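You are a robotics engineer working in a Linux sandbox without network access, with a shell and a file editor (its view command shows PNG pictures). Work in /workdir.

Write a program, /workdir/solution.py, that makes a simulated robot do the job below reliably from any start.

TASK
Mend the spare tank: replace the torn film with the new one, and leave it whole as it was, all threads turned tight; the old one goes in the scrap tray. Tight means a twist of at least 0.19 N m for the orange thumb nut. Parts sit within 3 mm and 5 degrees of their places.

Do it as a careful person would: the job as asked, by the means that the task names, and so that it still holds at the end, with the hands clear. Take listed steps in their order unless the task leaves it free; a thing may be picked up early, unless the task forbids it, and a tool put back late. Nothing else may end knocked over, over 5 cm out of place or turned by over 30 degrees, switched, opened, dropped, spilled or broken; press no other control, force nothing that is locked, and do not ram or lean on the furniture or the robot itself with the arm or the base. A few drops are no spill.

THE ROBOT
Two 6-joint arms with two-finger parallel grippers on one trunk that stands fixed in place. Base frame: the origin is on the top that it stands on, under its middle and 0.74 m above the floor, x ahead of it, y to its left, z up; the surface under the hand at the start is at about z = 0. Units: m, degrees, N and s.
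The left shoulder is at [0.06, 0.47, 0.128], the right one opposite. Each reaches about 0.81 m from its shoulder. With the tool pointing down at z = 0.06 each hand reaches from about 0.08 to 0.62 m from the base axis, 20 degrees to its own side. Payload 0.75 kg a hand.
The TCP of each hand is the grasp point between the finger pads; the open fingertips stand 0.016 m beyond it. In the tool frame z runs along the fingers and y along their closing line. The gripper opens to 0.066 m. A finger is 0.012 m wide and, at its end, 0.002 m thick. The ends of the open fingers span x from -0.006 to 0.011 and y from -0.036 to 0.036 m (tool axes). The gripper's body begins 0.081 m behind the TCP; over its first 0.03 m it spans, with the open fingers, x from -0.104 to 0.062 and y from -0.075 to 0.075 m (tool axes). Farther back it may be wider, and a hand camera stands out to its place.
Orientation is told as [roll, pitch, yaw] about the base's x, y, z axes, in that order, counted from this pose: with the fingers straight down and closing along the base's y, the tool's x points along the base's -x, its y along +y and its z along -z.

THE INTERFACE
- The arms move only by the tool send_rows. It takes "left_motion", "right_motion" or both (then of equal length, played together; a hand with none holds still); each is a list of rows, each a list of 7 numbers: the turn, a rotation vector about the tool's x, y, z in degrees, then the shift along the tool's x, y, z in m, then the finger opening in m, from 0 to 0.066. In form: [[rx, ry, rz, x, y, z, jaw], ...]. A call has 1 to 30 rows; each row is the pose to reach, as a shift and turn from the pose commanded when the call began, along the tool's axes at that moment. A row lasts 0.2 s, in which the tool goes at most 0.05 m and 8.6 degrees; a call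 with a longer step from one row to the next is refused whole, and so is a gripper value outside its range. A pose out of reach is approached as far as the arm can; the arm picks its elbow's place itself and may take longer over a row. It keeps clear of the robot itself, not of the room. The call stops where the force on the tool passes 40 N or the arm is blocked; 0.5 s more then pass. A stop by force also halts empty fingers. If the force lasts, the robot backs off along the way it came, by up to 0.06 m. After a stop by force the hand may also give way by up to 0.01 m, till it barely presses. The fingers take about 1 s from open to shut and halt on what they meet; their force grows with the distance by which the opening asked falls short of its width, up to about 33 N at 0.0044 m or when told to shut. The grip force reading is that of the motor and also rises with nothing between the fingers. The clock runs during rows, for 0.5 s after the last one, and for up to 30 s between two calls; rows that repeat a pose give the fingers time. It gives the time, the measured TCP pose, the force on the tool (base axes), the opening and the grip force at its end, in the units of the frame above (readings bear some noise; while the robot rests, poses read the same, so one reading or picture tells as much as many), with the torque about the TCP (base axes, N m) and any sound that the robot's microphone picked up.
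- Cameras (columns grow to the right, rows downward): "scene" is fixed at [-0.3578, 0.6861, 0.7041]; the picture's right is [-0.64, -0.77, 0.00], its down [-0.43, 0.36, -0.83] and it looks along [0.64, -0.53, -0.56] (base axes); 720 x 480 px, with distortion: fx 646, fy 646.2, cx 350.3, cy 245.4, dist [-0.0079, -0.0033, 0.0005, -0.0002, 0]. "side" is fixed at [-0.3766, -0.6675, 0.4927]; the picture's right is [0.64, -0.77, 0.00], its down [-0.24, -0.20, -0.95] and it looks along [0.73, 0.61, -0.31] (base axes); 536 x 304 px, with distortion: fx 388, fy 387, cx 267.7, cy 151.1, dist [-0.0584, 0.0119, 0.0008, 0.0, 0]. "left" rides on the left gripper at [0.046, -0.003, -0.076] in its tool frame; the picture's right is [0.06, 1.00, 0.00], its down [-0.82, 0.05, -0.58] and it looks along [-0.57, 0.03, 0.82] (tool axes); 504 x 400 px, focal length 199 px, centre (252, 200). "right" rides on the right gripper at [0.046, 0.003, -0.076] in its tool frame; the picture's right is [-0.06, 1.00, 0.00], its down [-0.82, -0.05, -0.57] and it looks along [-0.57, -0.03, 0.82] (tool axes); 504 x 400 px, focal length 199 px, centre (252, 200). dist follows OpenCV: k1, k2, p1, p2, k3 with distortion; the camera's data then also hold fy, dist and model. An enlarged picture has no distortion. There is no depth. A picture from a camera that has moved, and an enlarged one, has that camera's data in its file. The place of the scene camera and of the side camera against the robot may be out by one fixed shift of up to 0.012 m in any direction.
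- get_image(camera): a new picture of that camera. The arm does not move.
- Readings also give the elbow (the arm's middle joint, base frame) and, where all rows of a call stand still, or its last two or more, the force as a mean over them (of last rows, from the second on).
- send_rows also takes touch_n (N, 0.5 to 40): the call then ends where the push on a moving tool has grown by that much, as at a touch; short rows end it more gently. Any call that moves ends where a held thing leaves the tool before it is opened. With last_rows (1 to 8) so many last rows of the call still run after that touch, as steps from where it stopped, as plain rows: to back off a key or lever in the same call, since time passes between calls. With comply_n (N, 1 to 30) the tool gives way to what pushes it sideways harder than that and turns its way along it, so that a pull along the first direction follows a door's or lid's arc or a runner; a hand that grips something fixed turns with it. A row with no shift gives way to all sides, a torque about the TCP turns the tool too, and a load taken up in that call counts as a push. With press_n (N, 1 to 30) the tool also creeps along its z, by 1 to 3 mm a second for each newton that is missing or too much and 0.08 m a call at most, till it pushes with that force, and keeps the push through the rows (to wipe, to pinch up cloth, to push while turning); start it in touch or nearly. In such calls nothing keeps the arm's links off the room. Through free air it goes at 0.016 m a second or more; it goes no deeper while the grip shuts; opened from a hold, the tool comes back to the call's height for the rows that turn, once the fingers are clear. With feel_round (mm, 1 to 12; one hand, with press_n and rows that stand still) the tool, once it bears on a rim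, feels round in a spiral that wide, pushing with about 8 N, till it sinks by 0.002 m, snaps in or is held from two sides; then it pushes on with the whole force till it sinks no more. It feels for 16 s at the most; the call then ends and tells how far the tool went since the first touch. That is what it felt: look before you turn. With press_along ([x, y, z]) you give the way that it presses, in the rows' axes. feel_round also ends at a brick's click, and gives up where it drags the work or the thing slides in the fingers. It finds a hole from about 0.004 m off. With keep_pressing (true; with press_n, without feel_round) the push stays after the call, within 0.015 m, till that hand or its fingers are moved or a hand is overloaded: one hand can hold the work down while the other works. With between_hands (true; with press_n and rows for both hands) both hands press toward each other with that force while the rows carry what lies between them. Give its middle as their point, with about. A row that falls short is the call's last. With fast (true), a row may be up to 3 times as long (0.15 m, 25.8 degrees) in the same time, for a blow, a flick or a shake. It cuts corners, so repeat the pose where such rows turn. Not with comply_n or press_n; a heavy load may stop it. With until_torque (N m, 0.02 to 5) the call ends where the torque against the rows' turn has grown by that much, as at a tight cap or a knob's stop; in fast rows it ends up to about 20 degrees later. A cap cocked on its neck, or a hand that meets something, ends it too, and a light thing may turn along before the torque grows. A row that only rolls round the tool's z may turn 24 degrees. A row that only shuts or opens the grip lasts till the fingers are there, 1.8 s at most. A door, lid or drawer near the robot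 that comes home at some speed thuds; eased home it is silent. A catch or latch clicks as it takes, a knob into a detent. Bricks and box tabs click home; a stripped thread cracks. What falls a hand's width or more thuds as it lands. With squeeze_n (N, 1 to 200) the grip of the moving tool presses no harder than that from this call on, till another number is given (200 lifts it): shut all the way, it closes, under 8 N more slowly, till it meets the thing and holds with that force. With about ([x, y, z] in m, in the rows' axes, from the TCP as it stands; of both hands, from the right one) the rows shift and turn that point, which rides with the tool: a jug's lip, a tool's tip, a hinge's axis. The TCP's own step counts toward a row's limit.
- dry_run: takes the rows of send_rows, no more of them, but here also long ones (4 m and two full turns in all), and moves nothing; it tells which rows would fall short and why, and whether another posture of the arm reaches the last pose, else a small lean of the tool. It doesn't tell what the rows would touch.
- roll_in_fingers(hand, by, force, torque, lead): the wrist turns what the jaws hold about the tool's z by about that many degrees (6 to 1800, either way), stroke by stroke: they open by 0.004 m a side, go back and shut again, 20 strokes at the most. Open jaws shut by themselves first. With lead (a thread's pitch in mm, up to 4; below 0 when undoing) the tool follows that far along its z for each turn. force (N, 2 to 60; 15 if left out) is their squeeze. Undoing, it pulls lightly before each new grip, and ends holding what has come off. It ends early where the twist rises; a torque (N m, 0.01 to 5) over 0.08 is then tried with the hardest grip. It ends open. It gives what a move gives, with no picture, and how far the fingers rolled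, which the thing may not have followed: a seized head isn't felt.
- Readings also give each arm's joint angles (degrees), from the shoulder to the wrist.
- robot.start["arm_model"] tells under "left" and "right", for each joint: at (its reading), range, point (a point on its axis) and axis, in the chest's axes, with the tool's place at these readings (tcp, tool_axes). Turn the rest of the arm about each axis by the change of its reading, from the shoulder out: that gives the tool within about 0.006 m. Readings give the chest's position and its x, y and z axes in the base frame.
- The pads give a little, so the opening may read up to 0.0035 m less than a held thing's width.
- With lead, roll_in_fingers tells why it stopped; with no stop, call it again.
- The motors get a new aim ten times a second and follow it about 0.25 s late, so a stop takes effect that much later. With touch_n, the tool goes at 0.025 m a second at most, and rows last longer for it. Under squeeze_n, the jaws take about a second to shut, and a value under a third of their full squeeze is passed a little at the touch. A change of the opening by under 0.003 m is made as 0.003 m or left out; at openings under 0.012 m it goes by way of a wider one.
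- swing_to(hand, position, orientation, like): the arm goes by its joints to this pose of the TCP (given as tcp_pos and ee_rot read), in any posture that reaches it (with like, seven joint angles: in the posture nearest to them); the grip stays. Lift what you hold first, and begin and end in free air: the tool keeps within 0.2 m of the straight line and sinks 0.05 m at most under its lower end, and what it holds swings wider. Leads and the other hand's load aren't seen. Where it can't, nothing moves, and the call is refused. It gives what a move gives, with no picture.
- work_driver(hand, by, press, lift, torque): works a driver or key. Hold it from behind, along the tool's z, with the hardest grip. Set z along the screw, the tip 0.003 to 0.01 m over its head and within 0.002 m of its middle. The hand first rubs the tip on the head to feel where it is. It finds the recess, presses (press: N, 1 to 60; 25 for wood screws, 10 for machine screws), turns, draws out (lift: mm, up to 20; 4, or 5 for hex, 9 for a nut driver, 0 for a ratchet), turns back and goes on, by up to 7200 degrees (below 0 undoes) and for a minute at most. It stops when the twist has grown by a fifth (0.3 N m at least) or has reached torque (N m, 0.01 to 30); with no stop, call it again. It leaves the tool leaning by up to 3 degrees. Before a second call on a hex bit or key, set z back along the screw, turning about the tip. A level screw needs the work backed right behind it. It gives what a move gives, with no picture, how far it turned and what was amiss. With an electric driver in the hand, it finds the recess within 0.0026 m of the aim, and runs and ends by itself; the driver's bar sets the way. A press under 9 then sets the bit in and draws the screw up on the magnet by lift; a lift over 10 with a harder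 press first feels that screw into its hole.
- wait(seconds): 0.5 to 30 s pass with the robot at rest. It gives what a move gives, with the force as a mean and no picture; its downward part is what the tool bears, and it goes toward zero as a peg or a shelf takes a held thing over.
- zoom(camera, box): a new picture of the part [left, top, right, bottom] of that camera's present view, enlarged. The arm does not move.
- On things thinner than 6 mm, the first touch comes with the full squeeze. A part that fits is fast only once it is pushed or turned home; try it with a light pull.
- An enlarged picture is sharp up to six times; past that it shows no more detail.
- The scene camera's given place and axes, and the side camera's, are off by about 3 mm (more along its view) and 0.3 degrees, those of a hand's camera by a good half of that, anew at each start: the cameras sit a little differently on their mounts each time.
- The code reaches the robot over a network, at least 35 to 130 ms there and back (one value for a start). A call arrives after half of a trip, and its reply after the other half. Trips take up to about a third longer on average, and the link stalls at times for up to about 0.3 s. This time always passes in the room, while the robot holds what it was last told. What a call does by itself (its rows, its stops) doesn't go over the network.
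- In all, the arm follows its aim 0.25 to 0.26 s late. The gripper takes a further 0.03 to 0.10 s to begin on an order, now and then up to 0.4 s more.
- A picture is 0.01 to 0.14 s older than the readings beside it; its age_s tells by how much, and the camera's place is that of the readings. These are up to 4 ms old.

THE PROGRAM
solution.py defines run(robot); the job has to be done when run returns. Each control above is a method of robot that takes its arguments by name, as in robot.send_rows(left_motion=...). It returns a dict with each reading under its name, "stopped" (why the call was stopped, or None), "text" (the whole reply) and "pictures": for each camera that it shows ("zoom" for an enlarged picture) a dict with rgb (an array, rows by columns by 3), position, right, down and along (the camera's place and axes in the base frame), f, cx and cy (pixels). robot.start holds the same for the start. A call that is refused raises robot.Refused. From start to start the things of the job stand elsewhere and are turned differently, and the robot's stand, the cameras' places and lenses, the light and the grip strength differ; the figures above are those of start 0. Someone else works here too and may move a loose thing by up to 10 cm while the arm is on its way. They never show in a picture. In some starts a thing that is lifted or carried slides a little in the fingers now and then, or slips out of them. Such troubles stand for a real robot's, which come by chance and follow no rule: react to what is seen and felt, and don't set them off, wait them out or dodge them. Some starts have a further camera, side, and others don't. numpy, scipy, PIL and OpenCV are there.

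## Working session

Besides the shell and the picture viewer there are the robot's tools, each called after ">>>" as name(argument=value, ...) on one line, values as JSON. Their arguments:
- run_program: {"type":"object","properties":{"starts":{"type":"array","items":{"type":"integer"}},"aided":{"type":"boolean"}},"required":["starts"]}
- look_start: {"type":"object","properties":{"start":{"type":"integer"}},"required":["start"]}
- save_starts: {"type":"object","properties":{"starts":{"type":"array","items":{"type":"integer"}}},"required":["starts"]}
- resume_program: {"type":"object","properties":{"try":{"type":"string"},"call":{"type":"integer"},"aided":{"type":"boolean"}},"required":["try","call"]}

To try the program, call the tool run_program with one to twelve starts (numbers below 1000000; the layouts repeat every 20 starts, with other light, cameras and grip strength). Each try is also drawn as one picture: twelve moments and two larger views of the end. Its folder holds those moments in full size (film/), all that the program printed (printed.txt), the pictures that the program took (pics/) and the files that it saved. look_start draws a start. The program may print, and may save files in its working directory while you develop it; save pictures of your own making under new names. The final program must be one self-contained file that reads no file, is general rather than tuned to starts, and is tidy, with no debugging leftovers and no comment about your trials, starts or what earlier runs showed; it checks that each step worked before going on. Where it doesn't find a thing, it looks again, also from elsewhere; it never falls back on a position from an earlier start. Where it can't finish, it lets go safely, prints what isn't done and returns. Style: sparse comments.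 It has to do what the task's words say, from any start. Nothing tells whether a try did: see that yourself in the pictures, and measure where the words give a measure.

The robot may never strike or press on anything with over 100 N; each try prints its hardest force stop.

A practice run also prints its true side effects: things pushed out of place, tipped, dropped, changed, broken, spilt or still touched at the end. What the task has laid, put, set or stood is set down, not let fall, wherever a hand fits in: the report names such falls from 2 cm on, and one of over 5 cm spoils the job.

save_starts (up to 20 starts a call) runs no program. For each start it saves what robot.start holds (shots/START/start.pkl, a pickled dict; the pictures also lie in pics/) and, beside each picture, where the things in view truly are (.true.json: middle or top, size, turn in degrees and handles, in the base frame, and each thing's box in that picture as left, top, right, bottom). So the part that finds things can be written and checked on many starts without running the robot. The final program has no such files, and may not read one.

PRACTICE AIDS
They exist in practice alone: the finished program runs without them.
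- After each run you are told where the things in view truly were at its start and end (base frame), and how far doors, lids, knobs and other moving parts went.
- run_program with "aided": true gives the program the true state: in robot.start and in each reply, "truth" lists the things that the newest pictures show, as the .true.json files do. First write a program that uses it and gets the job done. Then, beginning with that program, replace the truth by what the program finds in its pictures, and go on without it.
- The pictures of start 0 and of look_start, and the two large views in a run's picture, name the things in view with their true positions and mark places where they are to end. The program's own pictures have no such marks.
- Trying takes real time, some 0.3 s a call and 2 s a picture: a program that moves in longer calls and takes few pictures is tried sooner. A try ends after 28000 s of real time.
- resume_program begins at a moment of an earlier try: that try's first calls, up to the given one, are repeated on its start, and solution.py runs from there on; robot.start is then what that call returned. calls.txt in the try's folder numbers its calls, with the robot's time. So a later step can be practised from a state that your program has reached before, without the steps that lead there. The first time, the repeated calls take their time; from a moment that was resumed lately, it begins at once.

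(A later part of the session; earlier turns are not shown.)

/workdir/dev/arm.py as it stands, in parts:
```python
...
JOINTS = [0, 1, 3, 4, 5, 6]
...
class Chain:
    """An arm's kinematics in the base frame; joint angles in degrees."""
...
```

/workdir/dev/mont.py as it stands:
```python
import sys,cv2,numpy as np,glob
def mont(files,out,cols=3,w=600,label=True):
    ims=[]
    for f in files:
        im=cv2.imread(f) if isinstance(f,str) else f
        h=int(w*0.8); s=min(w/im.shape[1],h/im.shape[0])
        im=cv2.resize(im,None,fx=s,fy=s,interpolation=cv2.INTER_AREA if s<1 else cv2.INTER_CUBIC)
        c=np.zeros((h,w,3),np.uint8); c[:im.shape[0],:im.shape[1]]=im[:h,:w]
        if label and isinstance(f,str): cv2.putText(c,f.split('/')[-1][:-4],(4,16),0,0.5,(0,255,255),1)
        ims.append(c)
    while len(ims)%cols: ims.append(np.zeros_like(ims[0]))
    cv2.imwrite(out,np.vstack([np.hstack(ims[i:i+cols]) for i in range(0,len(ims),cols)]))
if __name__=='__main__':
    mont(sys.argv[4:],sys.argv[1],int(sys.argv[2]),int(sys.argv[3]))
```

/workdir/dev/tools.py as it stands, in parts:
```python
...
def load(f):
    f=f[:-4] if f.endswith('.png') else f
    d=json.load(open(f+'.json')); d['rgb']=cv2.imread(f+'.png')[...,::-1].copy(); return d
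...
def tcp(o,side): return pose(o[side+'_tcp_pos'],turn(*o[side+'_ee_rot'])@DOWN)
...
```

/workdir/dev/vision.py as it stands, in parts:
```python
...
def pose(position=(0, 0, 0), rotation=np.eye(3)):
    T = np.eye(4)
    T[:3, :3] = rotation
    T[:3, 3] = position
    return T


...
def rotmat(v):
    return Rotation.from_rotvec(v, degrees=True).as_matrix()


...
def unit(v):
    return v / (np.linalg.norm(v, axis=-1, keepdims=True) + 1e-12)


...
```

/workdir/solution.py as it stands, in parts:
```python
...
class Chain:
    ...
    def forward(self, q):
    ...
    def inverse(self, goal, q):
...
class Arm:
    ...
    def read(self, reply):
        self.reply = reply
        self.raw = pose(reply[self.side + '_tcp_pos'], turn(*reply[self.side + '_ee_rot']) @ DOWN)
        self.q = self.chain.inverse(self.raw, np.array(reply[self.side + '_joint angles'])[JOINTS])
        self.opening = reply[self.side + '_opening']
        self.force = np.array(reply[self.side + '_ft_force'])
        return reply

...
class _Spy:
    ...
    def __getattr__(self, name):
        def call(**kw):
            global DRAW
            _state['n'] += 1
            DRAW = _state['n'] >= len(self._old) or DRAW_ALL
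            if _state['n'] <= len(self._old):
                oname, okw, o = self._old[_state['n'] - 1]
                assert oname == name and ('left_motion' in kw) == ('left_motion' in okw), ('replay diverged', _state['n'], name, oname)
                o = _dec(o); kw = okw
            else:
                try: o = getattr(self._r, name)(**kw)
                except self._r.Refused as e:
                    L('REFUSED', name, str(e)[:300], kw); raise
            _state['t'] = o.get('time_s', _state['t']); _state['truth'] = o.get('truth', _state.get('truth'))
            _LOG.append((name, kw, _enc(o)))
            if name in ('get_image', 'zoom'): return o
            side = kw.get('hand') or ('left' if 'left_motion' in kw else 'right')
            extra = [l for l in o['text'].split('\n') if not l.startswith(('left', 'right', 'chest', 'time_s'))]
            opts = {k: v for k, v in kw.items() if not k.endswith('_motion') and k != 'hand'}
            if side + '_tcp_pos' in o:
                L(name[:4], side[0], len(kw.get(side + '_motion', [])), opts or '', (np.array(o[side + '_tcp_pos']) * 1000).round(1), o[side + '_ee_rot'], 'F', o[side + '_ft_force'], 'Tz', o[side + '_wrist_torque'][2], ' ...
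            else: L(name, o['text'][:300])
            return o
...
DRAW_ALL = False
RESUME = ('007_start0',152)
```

View /tmp/m.png

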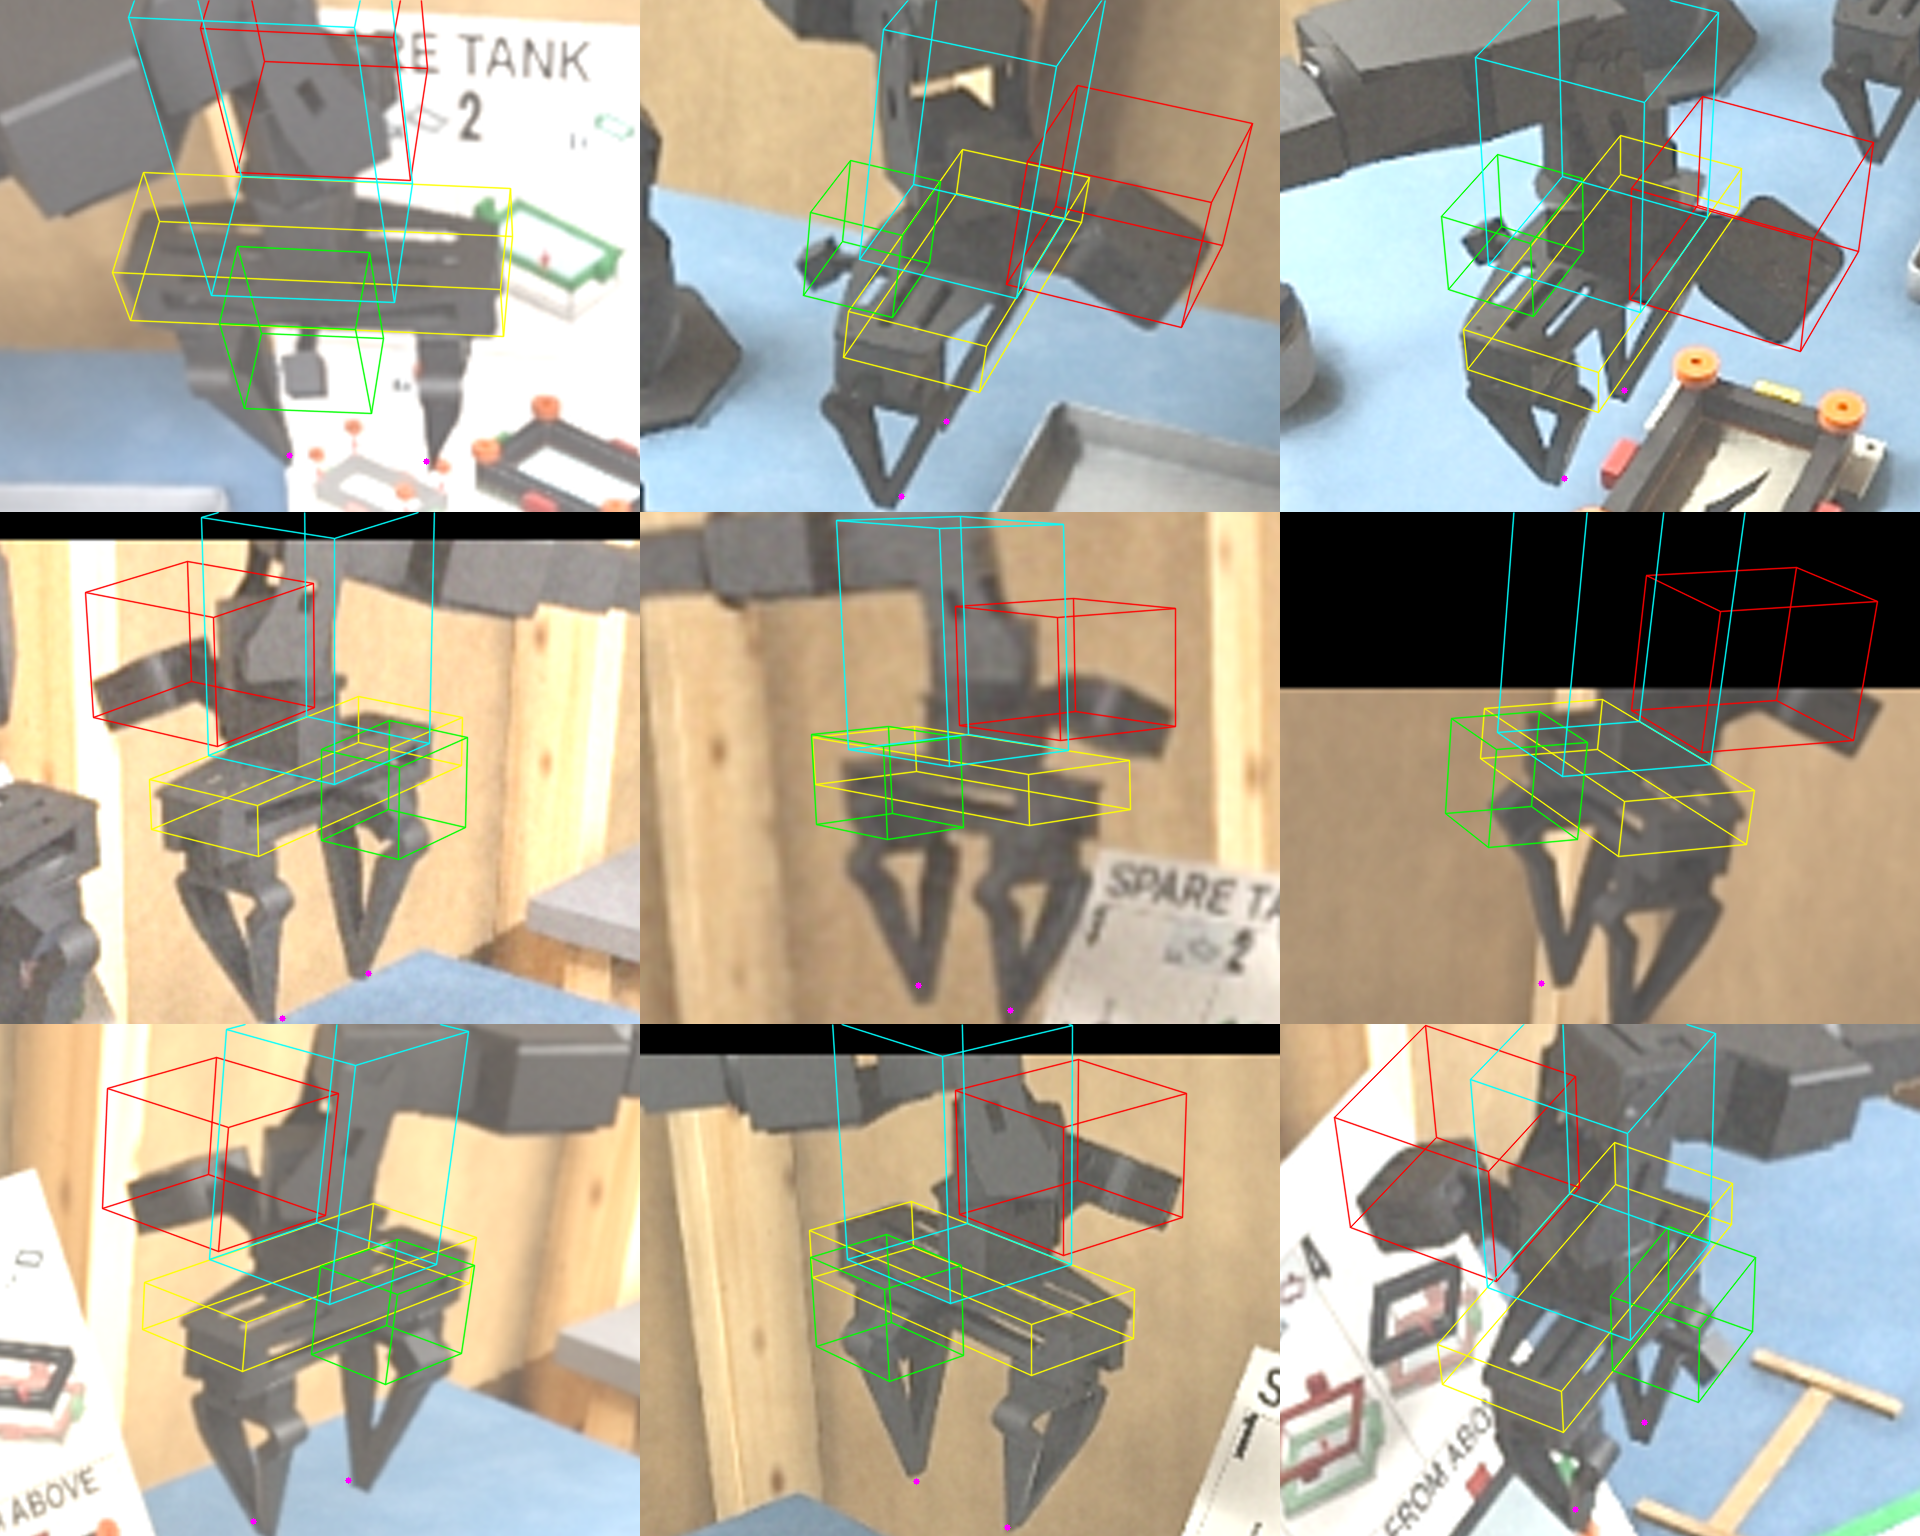

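```bash
cd /workdir; cat > dev/t11.py <<'E'
import pickle,sys,os,numpy as np
os.makedirs('/tmp/w',exist_ok=True); os.chdir('/tmp/w')
src=open('/workdir/runs/008_start0/solution.py').read().replace("'007_start0',152","'008_start0',277")
g={}; exec(src,g); g['DRAW_ALL']=False
rec=[]
Arm=g['Arm']; f0=Arm.follow
def follow(self,path,jaw=None,**o):
    q0=self.q.copy(); sag=self.sag.copy(); r=f0(self,path,jaw,**o)
    T=path[-1]; q=self.chain.inverse(g['pose'](T[:3,3]-self.shift,self.bias.T@T[:3,:3]),self.q)
    if not r and not o: rec.append((self.side,g['_state']['n'],q0,q,self.q.copy(),self.aim.copy(),sag,self.chain.forward(self.q)[1][2],len(path),self.opening))
    return r
Arm.follow=follow
class R: Refused=Exception; start={}
g['run'](R())
np.set_printoptions(precision=2,suppress=True,linewidth=200)
for side,n,q0,q,qr,aim,sag,Jz,k,op in rec:
    if np.abs(q-q0).max()>5: print(side[0],n,k,'dq',(q-q0).round(0),'aim-q',aim-qr,'err',qr-q,'Jz',Jz[1:3]*57.3)
E
python3 dev/t11.py
```

```text
l 1 7 dq [  0. -35.  44.  -0. -10.   0.] aim-q [-0.2  -0.38  0.4  -0.04  0.21 -0.16] err [ 0.5  -0.28 -0.04 -0.06 -0.24  0.4 ] Jz [-0.22 -0.3 ]
r 3 6 dq [  8. -34.  44.  -0. -11.   8.] aim-q [ 0.26 -0.12  0.18  0.13  0.23 -0.01] err [ 0.04 -0.54  0.18 -0.11 -0.26  0.25] Jz [-0.29 -0.3 ]
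r 5 9 dq [ 13.  39. -31.   0.  -7. -32.] aim-q [ 0.01  0.63 -1.04  0.64  0.36 -0.91] err [ 0.24  0.55  0.51 -0.74 -0.09  0.43] Jz [-0.47 -0.29]
r 9 25 dq [ -0.   1.   3.  -0.  -3. 136.] aim-q [-0.41  0.23  0.49  0.41 -0.24  0.26] err [-0.05  0.18 -0.24  0.14  0.31 -0.34] Jz [-0.47 -0.28]
r 38 17 dq [ 10. -21.  32.  -0. -12. -81.] aim-q [ 0.22 -0.58  0.13  0.86  0.3  -0.74] err [ 0.   -0.51  0.27 -0.26 -0.39  0.23] Jz [-0.35 -0.27]
r 39 3 dq [-0.  6.  4.  0. -9. -0.] aim-q [ 0.17  0.44  0.46  1.09 -0.05 -0.72] err [ 0.06  0.23 -0.27 -0.28  0.22  0.03] Jz [-0.35 -0.24]
r 42 3 dq [ 0. -8. -7.  0. 15.  0.] aim-q [ 0.06 -0.24 -0.1   0.13  0.06 -0.21] err [ 0.24 -0.42 -0.26 -0.03 -0.03  0.45] Jz [-0.35 -0.28]
r 43 9 dq [-21.  28. -42.  -0.  14. -66.] aim-q [-0.71  0.95 -0.62 -0.49  0.38 -0.57] err [ 0.18  0.11  0.5   0.42 -0.32 -0.1 ] Jz [-0.5  -0.29]
r 46 25 dq [  0.   2.   1.  -1.  -3. 137.] aim-q [ 0.07  0.9   0.02 -0.74 -0.06  0.44] err [-0.15 -0.1  -0.27  0.17  0.14 -0.46] Jz [-0.51 -0.29]
r 74 17 dq [  9. -26.  41.   1. -17. -83.] aim-q [ 0.06 -0.1   0.65 -0.4  -0.12 -0.24] err [-0.1  -0.53 -0.06 -0.01 -0.04  0.01] Jz [-0.37 -0.27]
r 75 3 dq [ 0.  6.  4.  0. -9. -0.] aim-q [-0.02  1.3   0.6  -0.26 -0.33 -0.28] err [ 0.07 -0.17  0.04 -0.16  0.19  0.06] Jz [-0.37 -0.24]
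r 78 3 dq [-0. -8. -7.  0. 15.  0.] aim-q [-0.48  0.21 -1.   -0.02  0.49  0.11] err [ 0.18 -0.87  0.64  0.12 -0.46  0.13] Jz [-0.37 -0.28]
r 79 5 dq [-12. -19.   2.  -0.  18. -12.] aim-q [-0.55  0.68 -1.1  -0.25  0.75 -0.53] err [ 0.08 -0.51  0.14  0.03 -0.3   0.17] Jz [-0.29 -0.3 ]
l 80 9 dq [ 17.  32. -13.   0. -19. -28.] aim-q [-0.08  0.04 -0.33  0.43 -0.19 -0.81] err [-0.1   0.88  0.01 -0.48  0.38  0.19] Jz [-0.36 -0.27]
l 83 19 dq [   0.    1.    3.   -1.   -4. -101.] aim-q [-0.06  0.1   0.58  0.43 -0.2  -0.97] err [-0.01  0.19 -0.18 -0.1   0.14  0.28] Jz [-0.36 -0.26]
l 111 27 dq [ -2. -15.  19.   1.  -4. 145.] aim-q [-0.7  -0.8   0.52  0.49 -0.01  0.03] err [ 0.12 -0.22 -0.06 -0.07 -0.08 -0.35] Jz [-0.27 -0.26]
l 112 3 dq [ -0.   7.   5.   0. -11.   0.] aim-q [-0.58  0.54  0.47  0.54 -0.29 -0.31] err [-0.11 -0.03  0.04  0.14  0.25  0.29] Jz [-0.27 -0.22]
l 115 3 dq [  0. -10.  -7.  -0.  16.   0.] aim-q [ 0.35  0.25 -0.71 -0.1   0.45  0.3 ] err [-0.05 -0.91  0.35 -0.   -0.42 -0.06] Jz [-0.27 -0.27]
l 116 9 dq [-12.  24. -28.  -0.   6. -57.] aim-q [ 0.09  1.04 -0.57 -0.63  0.26 -0.16] err [-0.33  0.49 -0.12  0.53  0.14 -0.03] Jz [-0.4  -0.28]
l 119 19 dq [   1.    2.    1.   -2.   -3. -100.] aim-q [ 0.67  1.28  0.15 -0.72  0.13 -0.19] err [-0.13 -0.21  0.1   0.19 -0.04  0.02] Jz [-0.41 -0.27]
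l 147 27 dq [ -2. -16.  22.   1.  -6. 145.] aim-q [-0.1   0.32  0.25 -0.47  0.14  0.35] err [ 0.08 -0.56  0.16 -0.2  -0.21  0.07] Jz [-0.31 -0.26]
l 148 3 dq [ -0.   7.   4.   0. -10.  -0.] aim-q [-0.09  1.22  0.65 -0.75 -0.29  0.08] err [-0.    0.37 -0.38  0.46  0.38 -0.2 ] Jz [-0.31 -0.23]
l 151 3 dq [ 0. -9. -7. -0. 16.  1.] aim-q [ 0.33 -0.1  -0.11 -0.17  0.16  0.3 ] err [-0.03 -0.56 -0.25  0.07 -0.13 -0.06] Jz [-0.31 -0.27]
l 152 5 dq [ -4. -22.   1.  -0.  22.  -4.] aim-q [-0.03  0.43 -0.55 -0.41  0.47  0.08] err [-0.25 -0.55  0.42  0.24 -0.32 -0.27] Jz [-0.22 -0.3 ]
l 153 17 dq [ 21.  40. -21.  -0. -18. -69.] aim-q [ 0.14  1.09 -0.34  0.43 -0.1  -0.77] err [ 0.37  0.5  -0.06 -0.76  0.38  0.76] Jz [-0.4  -0.27]
l 177 11 dq [ 52. -24.  29.   1.  -5.  52.] aim-q [-0.5   0.43 -0.57  1.83  0.1  -1.28] err [ 0.73 -0.01  0.17 -1.34 -0.17  1.27] Jz [-0.26 -0.26]
l 178 3 dq [ -1.   7.   5.   1. -12.  -1.] aim-q [-0.47  0.34  0.38  2.18 -0.48 -1.76] err [-0.52  0.09 -0.18 -0.71  0.45  0.34] Jz [-0.26 -0.22]
l 181 3 dq [ 0. -9. -6.  1. 14. -1.] aim-q [ 0.67  0.18 -0.29 -0.26 -0.24  0.48] err [-0.37 -0.84 -0.07  0.36  0.27 -0.72] Jz [-0.26 -0.26]
l 183 3 dq [  2.   4.   7.  -0. -11.   3.] aim-q [ 1.05  1.33  0.48 -0.41 -0.41  0.9 ] err [-0.39  0.14 -0.05 -0.03  0.14  0.02] Jz [-0.25 -0.23]
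l 186 3 dq [-1. -3. -7. -0. 10. -2.] aim-q [ 0.39  0.28 -0.56 -0.2  -0.2   0.08] err [-0.07 -0.23  0.29 -0.22 -0.08  0.34] Jz [-0.26 -0.26]
l 187 11 dq [-49.  28. -37.  -1.   8. -49.] aim-q [ 0.21  0.85 -1.28 -1.08  0.22  0.23] err [ 0.16  0.66  0.86  0.78 -0.47  0.01] Jz [-0.42 -0.27]
l 192 3 dq [ 0.  2.  4. -0. -6.  1.] aim-q [ 0.64  0.36  0.17 -1.41 -0.37  0.94] err [ 0.17  0.08 -0.03  0.09  0.23  0.01] Jz [-0.42 -0.27]
l 207 11 dq [ 50. -21.  28.  -2.  -6.  51.] aim-q [ 0.69  0.99 -0.48 -0.5  -0.24  0.64] err [ 0.2  -0.96  0.   -0.97  0.14  0.43] Jz [-0.3  -0.26]
l 208 3 dq [-0.  5.  3.  1. -8. -0.] aim-q [ 0.06  1.14  0.4  -0.22 -0.36  0.14] err [ 0.07 -0.35 -0.16 -0.34  0.11  0.13] Jz [-0.3  -0.24]
l 211 3 dq [ 0. -5. -4.  0. 10. -0.] aim-q [-0.1   0.08 -0.24  0.18  0.11 -0.15] err [ 0.4  -0.74 -0.12 -0.08 -0.08 -0.09] Jz [-0.3  -0.26]
l 213 3 dq [ 2. -4. 12.  0. -7.  3.] aim-q [0.17 0.02 0.94 0.1  0.03 0.76] err [-0.26  0.04 -0.47  0.06  0.01 -0.43] Jz [-0.26 -0.24]
l 216 3 dq [ -2.   5. -12.   0.   7.  -2.] aim-q [-0.67  1.26 -0.46  0.15  0.26  0.17] err [ 0.15  0.09  0.5  -0.05 -0.16 -0.05] Jz [-0.3  -0.25]
l 217 17 dq [-63.  10. -13.  -0.   0.  27.] aim-q [-0.84  0.23 -0.17 -1.51 -0.33  1.48] err [ 0.22  1.06 -0.07  1.69  0.51 -0.86] Jz [-0.36 -0.26]
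l 239 14 dq [-73.  -8.   9.   5.   1. -76.] aim-q [-1.37 -1.35 -1.33 -1.03  0.11 -0.25] err [ 0.48  1.44  1.14 -0.73 -0.17  1.16] Jz [-0.31 -0.24]
l 240 3 dq [ -0.   4.   3.   1. -10.  -3.] aim-q [-1.28 -1.35 -0.08 -1.22 -0.53  0.27] err [-0.04  0.23 -0.25  0.05  0.52 -0.27] Jz [-0.31 -0.22]
l 243 3 dq [ 0. -7. -5. -1. 11.  2.] aim-q [ 0.31 -0.09 -0.23 -0.18 -0.22  0.33] err [-0.01 -0.57 -0.13  0.08  0.25 -0.09] Jz [-0.31 -0.26]
l 245 17 dq [ 75.  10. -18.  -2.   0. -13.] aim-q [ 0.19  0.43 -1.22  1.74  0.15 -1.41] err [ 0.12  0.77  0.99 -1.92 -0.34  1.25] Jz [-0.4  -0.29]
l 247 3 dq [  5.  -4.  13.   2. -11.   3.] aim-q [ 0.46 -1.    0.13  2.2  -0.2  -0.62] err [-0.26  0.23 -0.42 -0.97  0.19 -0.08] Jz [-0.37 -0.28]
l 250 17 dq [-23. -35.  10.   2.  27.  69.] aim-q [-1.59  0.31 -0.91  1.74  0.2  -1.45] err [ 1.37 -1.24  0.14  0.07 -0.24  0.8 ] Jz [-0.22 -0.32]
r 254 18 dq [ -41.   30.  -25.   -0.   -5. -136.] aim-q [ 0.22  1.19 -1.61 -1.61  0.65  0.17] err [-0.75  0.67  0.57  1.37 -0.03 -0.65] Jz [-0.43 -0.29]
r 256 4 dq [ -5.  -4.  24.   0. -21.  -4.] aim-q [-0.1  -0.28 -0.29 -1.68  0.14  0.92] err [ 0.26  0.21 -0.51  0.46  0.44 -0.83] Jz [-0.38 -0.25]
r 259 17 dq [ -8.   5. -13.  -1.   8.  84.] aim-q [-0.08  0.69 -1.72 -1.94  1.04  1.52] err [ 0.04  0.41  0.53  0.21 -0.65 -0.4 ] Jz [-0.42 -0.27]
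r 261 5 dq [ 1.  4.  2. -1. -6.  1.] aim-q [ 0.37  0.85 -0.9  -2.3   0.9   1.36] err [ 0.15 -0.1   0.01  0.4  -0.12  0.08] Jz [-0.42 -0.25]
r 269 3 dq [ 0. -6. -5.  0. 10.  0.] aim-q [-0.02 -0.96 -1.29 -1.97  0.43  1.1 ] err [-0.1   0.22 -0.12 -0.03  0.33  0.23] Jz [-0.42 -0.28]
r 271 16 dq [ 60.   9. -13.   0.   2.  65.] aim-q [-0.03  1.46 -1.41 -0.27  0.73  0.41] err [ 0.34 -1.    0.06 -1.92 -0.1   0.8 ] Jz [-0.47 -0.29]
```

```bash
cd /workdir; cat > dev/t12.py <<'E'
from tools import *
from scipy.optimize import least_squares
log,start=pickle.load(open('runs/008_start0/log.pkl','rb'))
chest=pose(start['chest position'],Rotation.from_matrix(np.array(start['chest axes']).T).as_matrix())
np.set_printoptions(precision=2,suppress=True,linewidth=200)
for side in('left','right'):
    ch=Chain(start['arm_model'][side],chest)
    C=tcp(start,side); qm=ch.inverse(C,np.array(start[side+'_joint angles'])[JOINTS]); qc=qm.copy()
    D=[]; ntouch=0; 
    for n,(name,kw,o) in enumerate(log,1):
        if side+'_motion' not in kw: continue
        rows=np.array(kw[side+'_motion']); P=[C@pose(r[3:6],rotmat(r[:3])) for r in rows]
        T=tcp(o,side); q1=ch.inverse(T,np.array(o[side+'_joint angles'])[JOINTS])
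        if o['stopped']:
            d=unit(P[-1][:3,3]-P[-2][:3,3]); C=P[-1].copy(); C[:3,3]+=d*(d@(T[:3,3]-C[:3,3])); ntouch+=1
            qc=ch.inverse(C,q1); qm=q1; continue
        qs=[qc]
        for X in P: qs.append(ch.inverse(X,qs[-1]))
        C=P[-1]; qc=qs[-1]
        way=np.sign(qs[-1]-qs[-2]); moved=(np.abs(q1-qm)>.3)&(np.sign(q1-qm)==way)
        speed=np.abs(qs[-1]-qs[-2]); qm=q1
        if np.abs(rows[:,3:6]).max()==0 or np.abs(o[side+'_ft_force']).max()>5: continue
        J=ch.forward(qc)[1]; p=C[:3,3]
        A=np.eye(6); A[:3,3:]=np.cross(np.eye(3),p-[.2,0,0]).T*np.pi/180
        D.append((n,qc-q1,np.linalg.solve(J,A),way,moved,speed,ntouch,J[2]*57.3,np.linalg.solve(J,[0,0,1,0,0,0]),o[side+'_opening']))
    for model in ('joint','E','E+g','E+g+speed'):
        R=[];y=[];jj=[]
        for n,e,B,way,moved,speed,nt,Jz,Bz,op in D:
            for j in np.where(moved)[0]:
                f=np.zeros(6+6+6+6+6+ntouch+1)
                f[6+j]=way[j]
                if model=='joint': f[12+j]=1
                else: f[:6]=-B[j]*[.001,.001,.001,1,1,1]
                if 'g' in model: f[18+j]=Jz[j]*3
                if 'speed' in model: f[24+j]=way[j]*min(speed[j],2.)/2
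                f[30+nt]=-Bz[j]*.001
                R.append(f);y.append(e[j]);jj.append(j)
        R=np.array(R);y=np.array(y);jj=np.array(jj)
        x=np.linalg.solve(R.T@R+1e-4*np.eye(R.shape[1]),R.T@y); r=y-R@x
        print(side,model,'rms',np.array([r[jj==j].std() for j in range(6)]),'n',np.bincount(jj)); print('   E',x[:6],'dead',x[6:12],'g',x[18:24],'speed',x[24:30],'touch',x[30:])
E
python3 dev/t12.py
```

```text
left joint rms [0.38 0.38 0.31 1.07 0.24 0.48] n [35 70 56 35 57 63]
   E [0. 0. 0. 0. 0. 0.] dead [0.37 0.68 0.36 0.09 0.18 0.37] g [0. 0. 0. 0. 0. 0.] speed [0. 0. 0. 0. 0. 0.] touch [-7.13 -7.62 -8.85 -6.59 -8.77 -0.06]
left E rms [0.32 0.38 0.27 0.71 0.24 0.46] n [35 70 56 35 57 63]
   E [ 0.75 -5.56  4.39 -0.71 -0.33 -0.13] dead [0.33 0.7  0.48 0.06 0.16 0.41] g [0. 0. 0. 0. 0. 0.] speed [0. 0. 0. 0. 0. 0.] touch [-0.64 -0.91 -1.54  0.53 -1.32  8.27]
left E+g rms [0.32 0.3  0.27 0.42 0.23 0.39] n [35 70 56 35 57 63]
   E [ 1.81 -8.11 11.4  -1.45 -0.63 -0.12] dead [0.36 0.64 0.43 0.1  0.21 0.42] g [  0.     0.96   0.72 -14.22   6.83  -0.07] speed [0. 0. 0. 0. 0. 0.] touch [ 0.55  0.3  -0.62  1.72  0.32  9.12]
left E+g+speed rms [0.32 0.3  0.26 0.42 0.23 0.39] n [35 70 56 35 57 63]
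   E [ 1.77 -7.9  11.46 -1.45 -0.64 -0.11] dead [0.3  0.64 0.35 0.14 0.14 0.37] g [  0.     0.99   0.67 -13.64   6.74  -0.05] speed [ 0.17 -0.01  0.18 -0.39  0.14  0.15] touch [ 0.5   0.42 -0.6   1.68  0.23  9.23]
right joint rms [0.32 0.57 0.3  1.34 0.29 0.56] n [14 27 35 22 26 35]
   E [0. 0. 0. 0. 0. 0.] dead [0.37 0.61 0.38 0.26 0.12 0.25] g [0. 0. 0. 0. 0. 0.] speed [0. 0. 0. 0. 0. 0.] touch [ -2.83  -4.67 -13.08]
right E rms [0.32 0.52 0.27 0.64 0.32 0.31] n [14 27 35 22 26 35]
   E [-1.12  6.58  2.93  1.3  -0.74  0.39] dead [0.42 0.58 0.42 0.12 0.2  0.27] g [0. 0. 0. 0. 0. 0.] speed [0. 0. 0. 0. 0. 0.] touch [ 4.37  2.44 -3.88]
right E+g rms [0.33 0.47 0.29 0.18 0.3  0.23] n [14 27 35 22 26 35]
   E [ 0.5   9.2   9.57  2.03 -1.2   0.4 ] dead [ 0.45  0.69  0.44 -0.09  0.28  0.27] g [ 0.    0.83  0.83 27.89 16.77 -0.01] speed [0. 0. 0. 0. 0. 0.] touch [ 6.39  4.2  -1.03]
right E+g+speed rms [0.32 0.46 0.25 0.15 0.3  0.19] n [14 27 35 22 26 35]
   E [ 0.61  9.69 10.32  2.12 -1.21  0.41] dead [ 0.35  0.7   0.28 -0.16  0.15  0.18] g [ 0.    0.86  0.92 21.19 21.94 -0.01] speed [ 0.19 -0.01  0.42  1.47  0.38  0.22] touch [ 6.25  4.4  -0.32]
```

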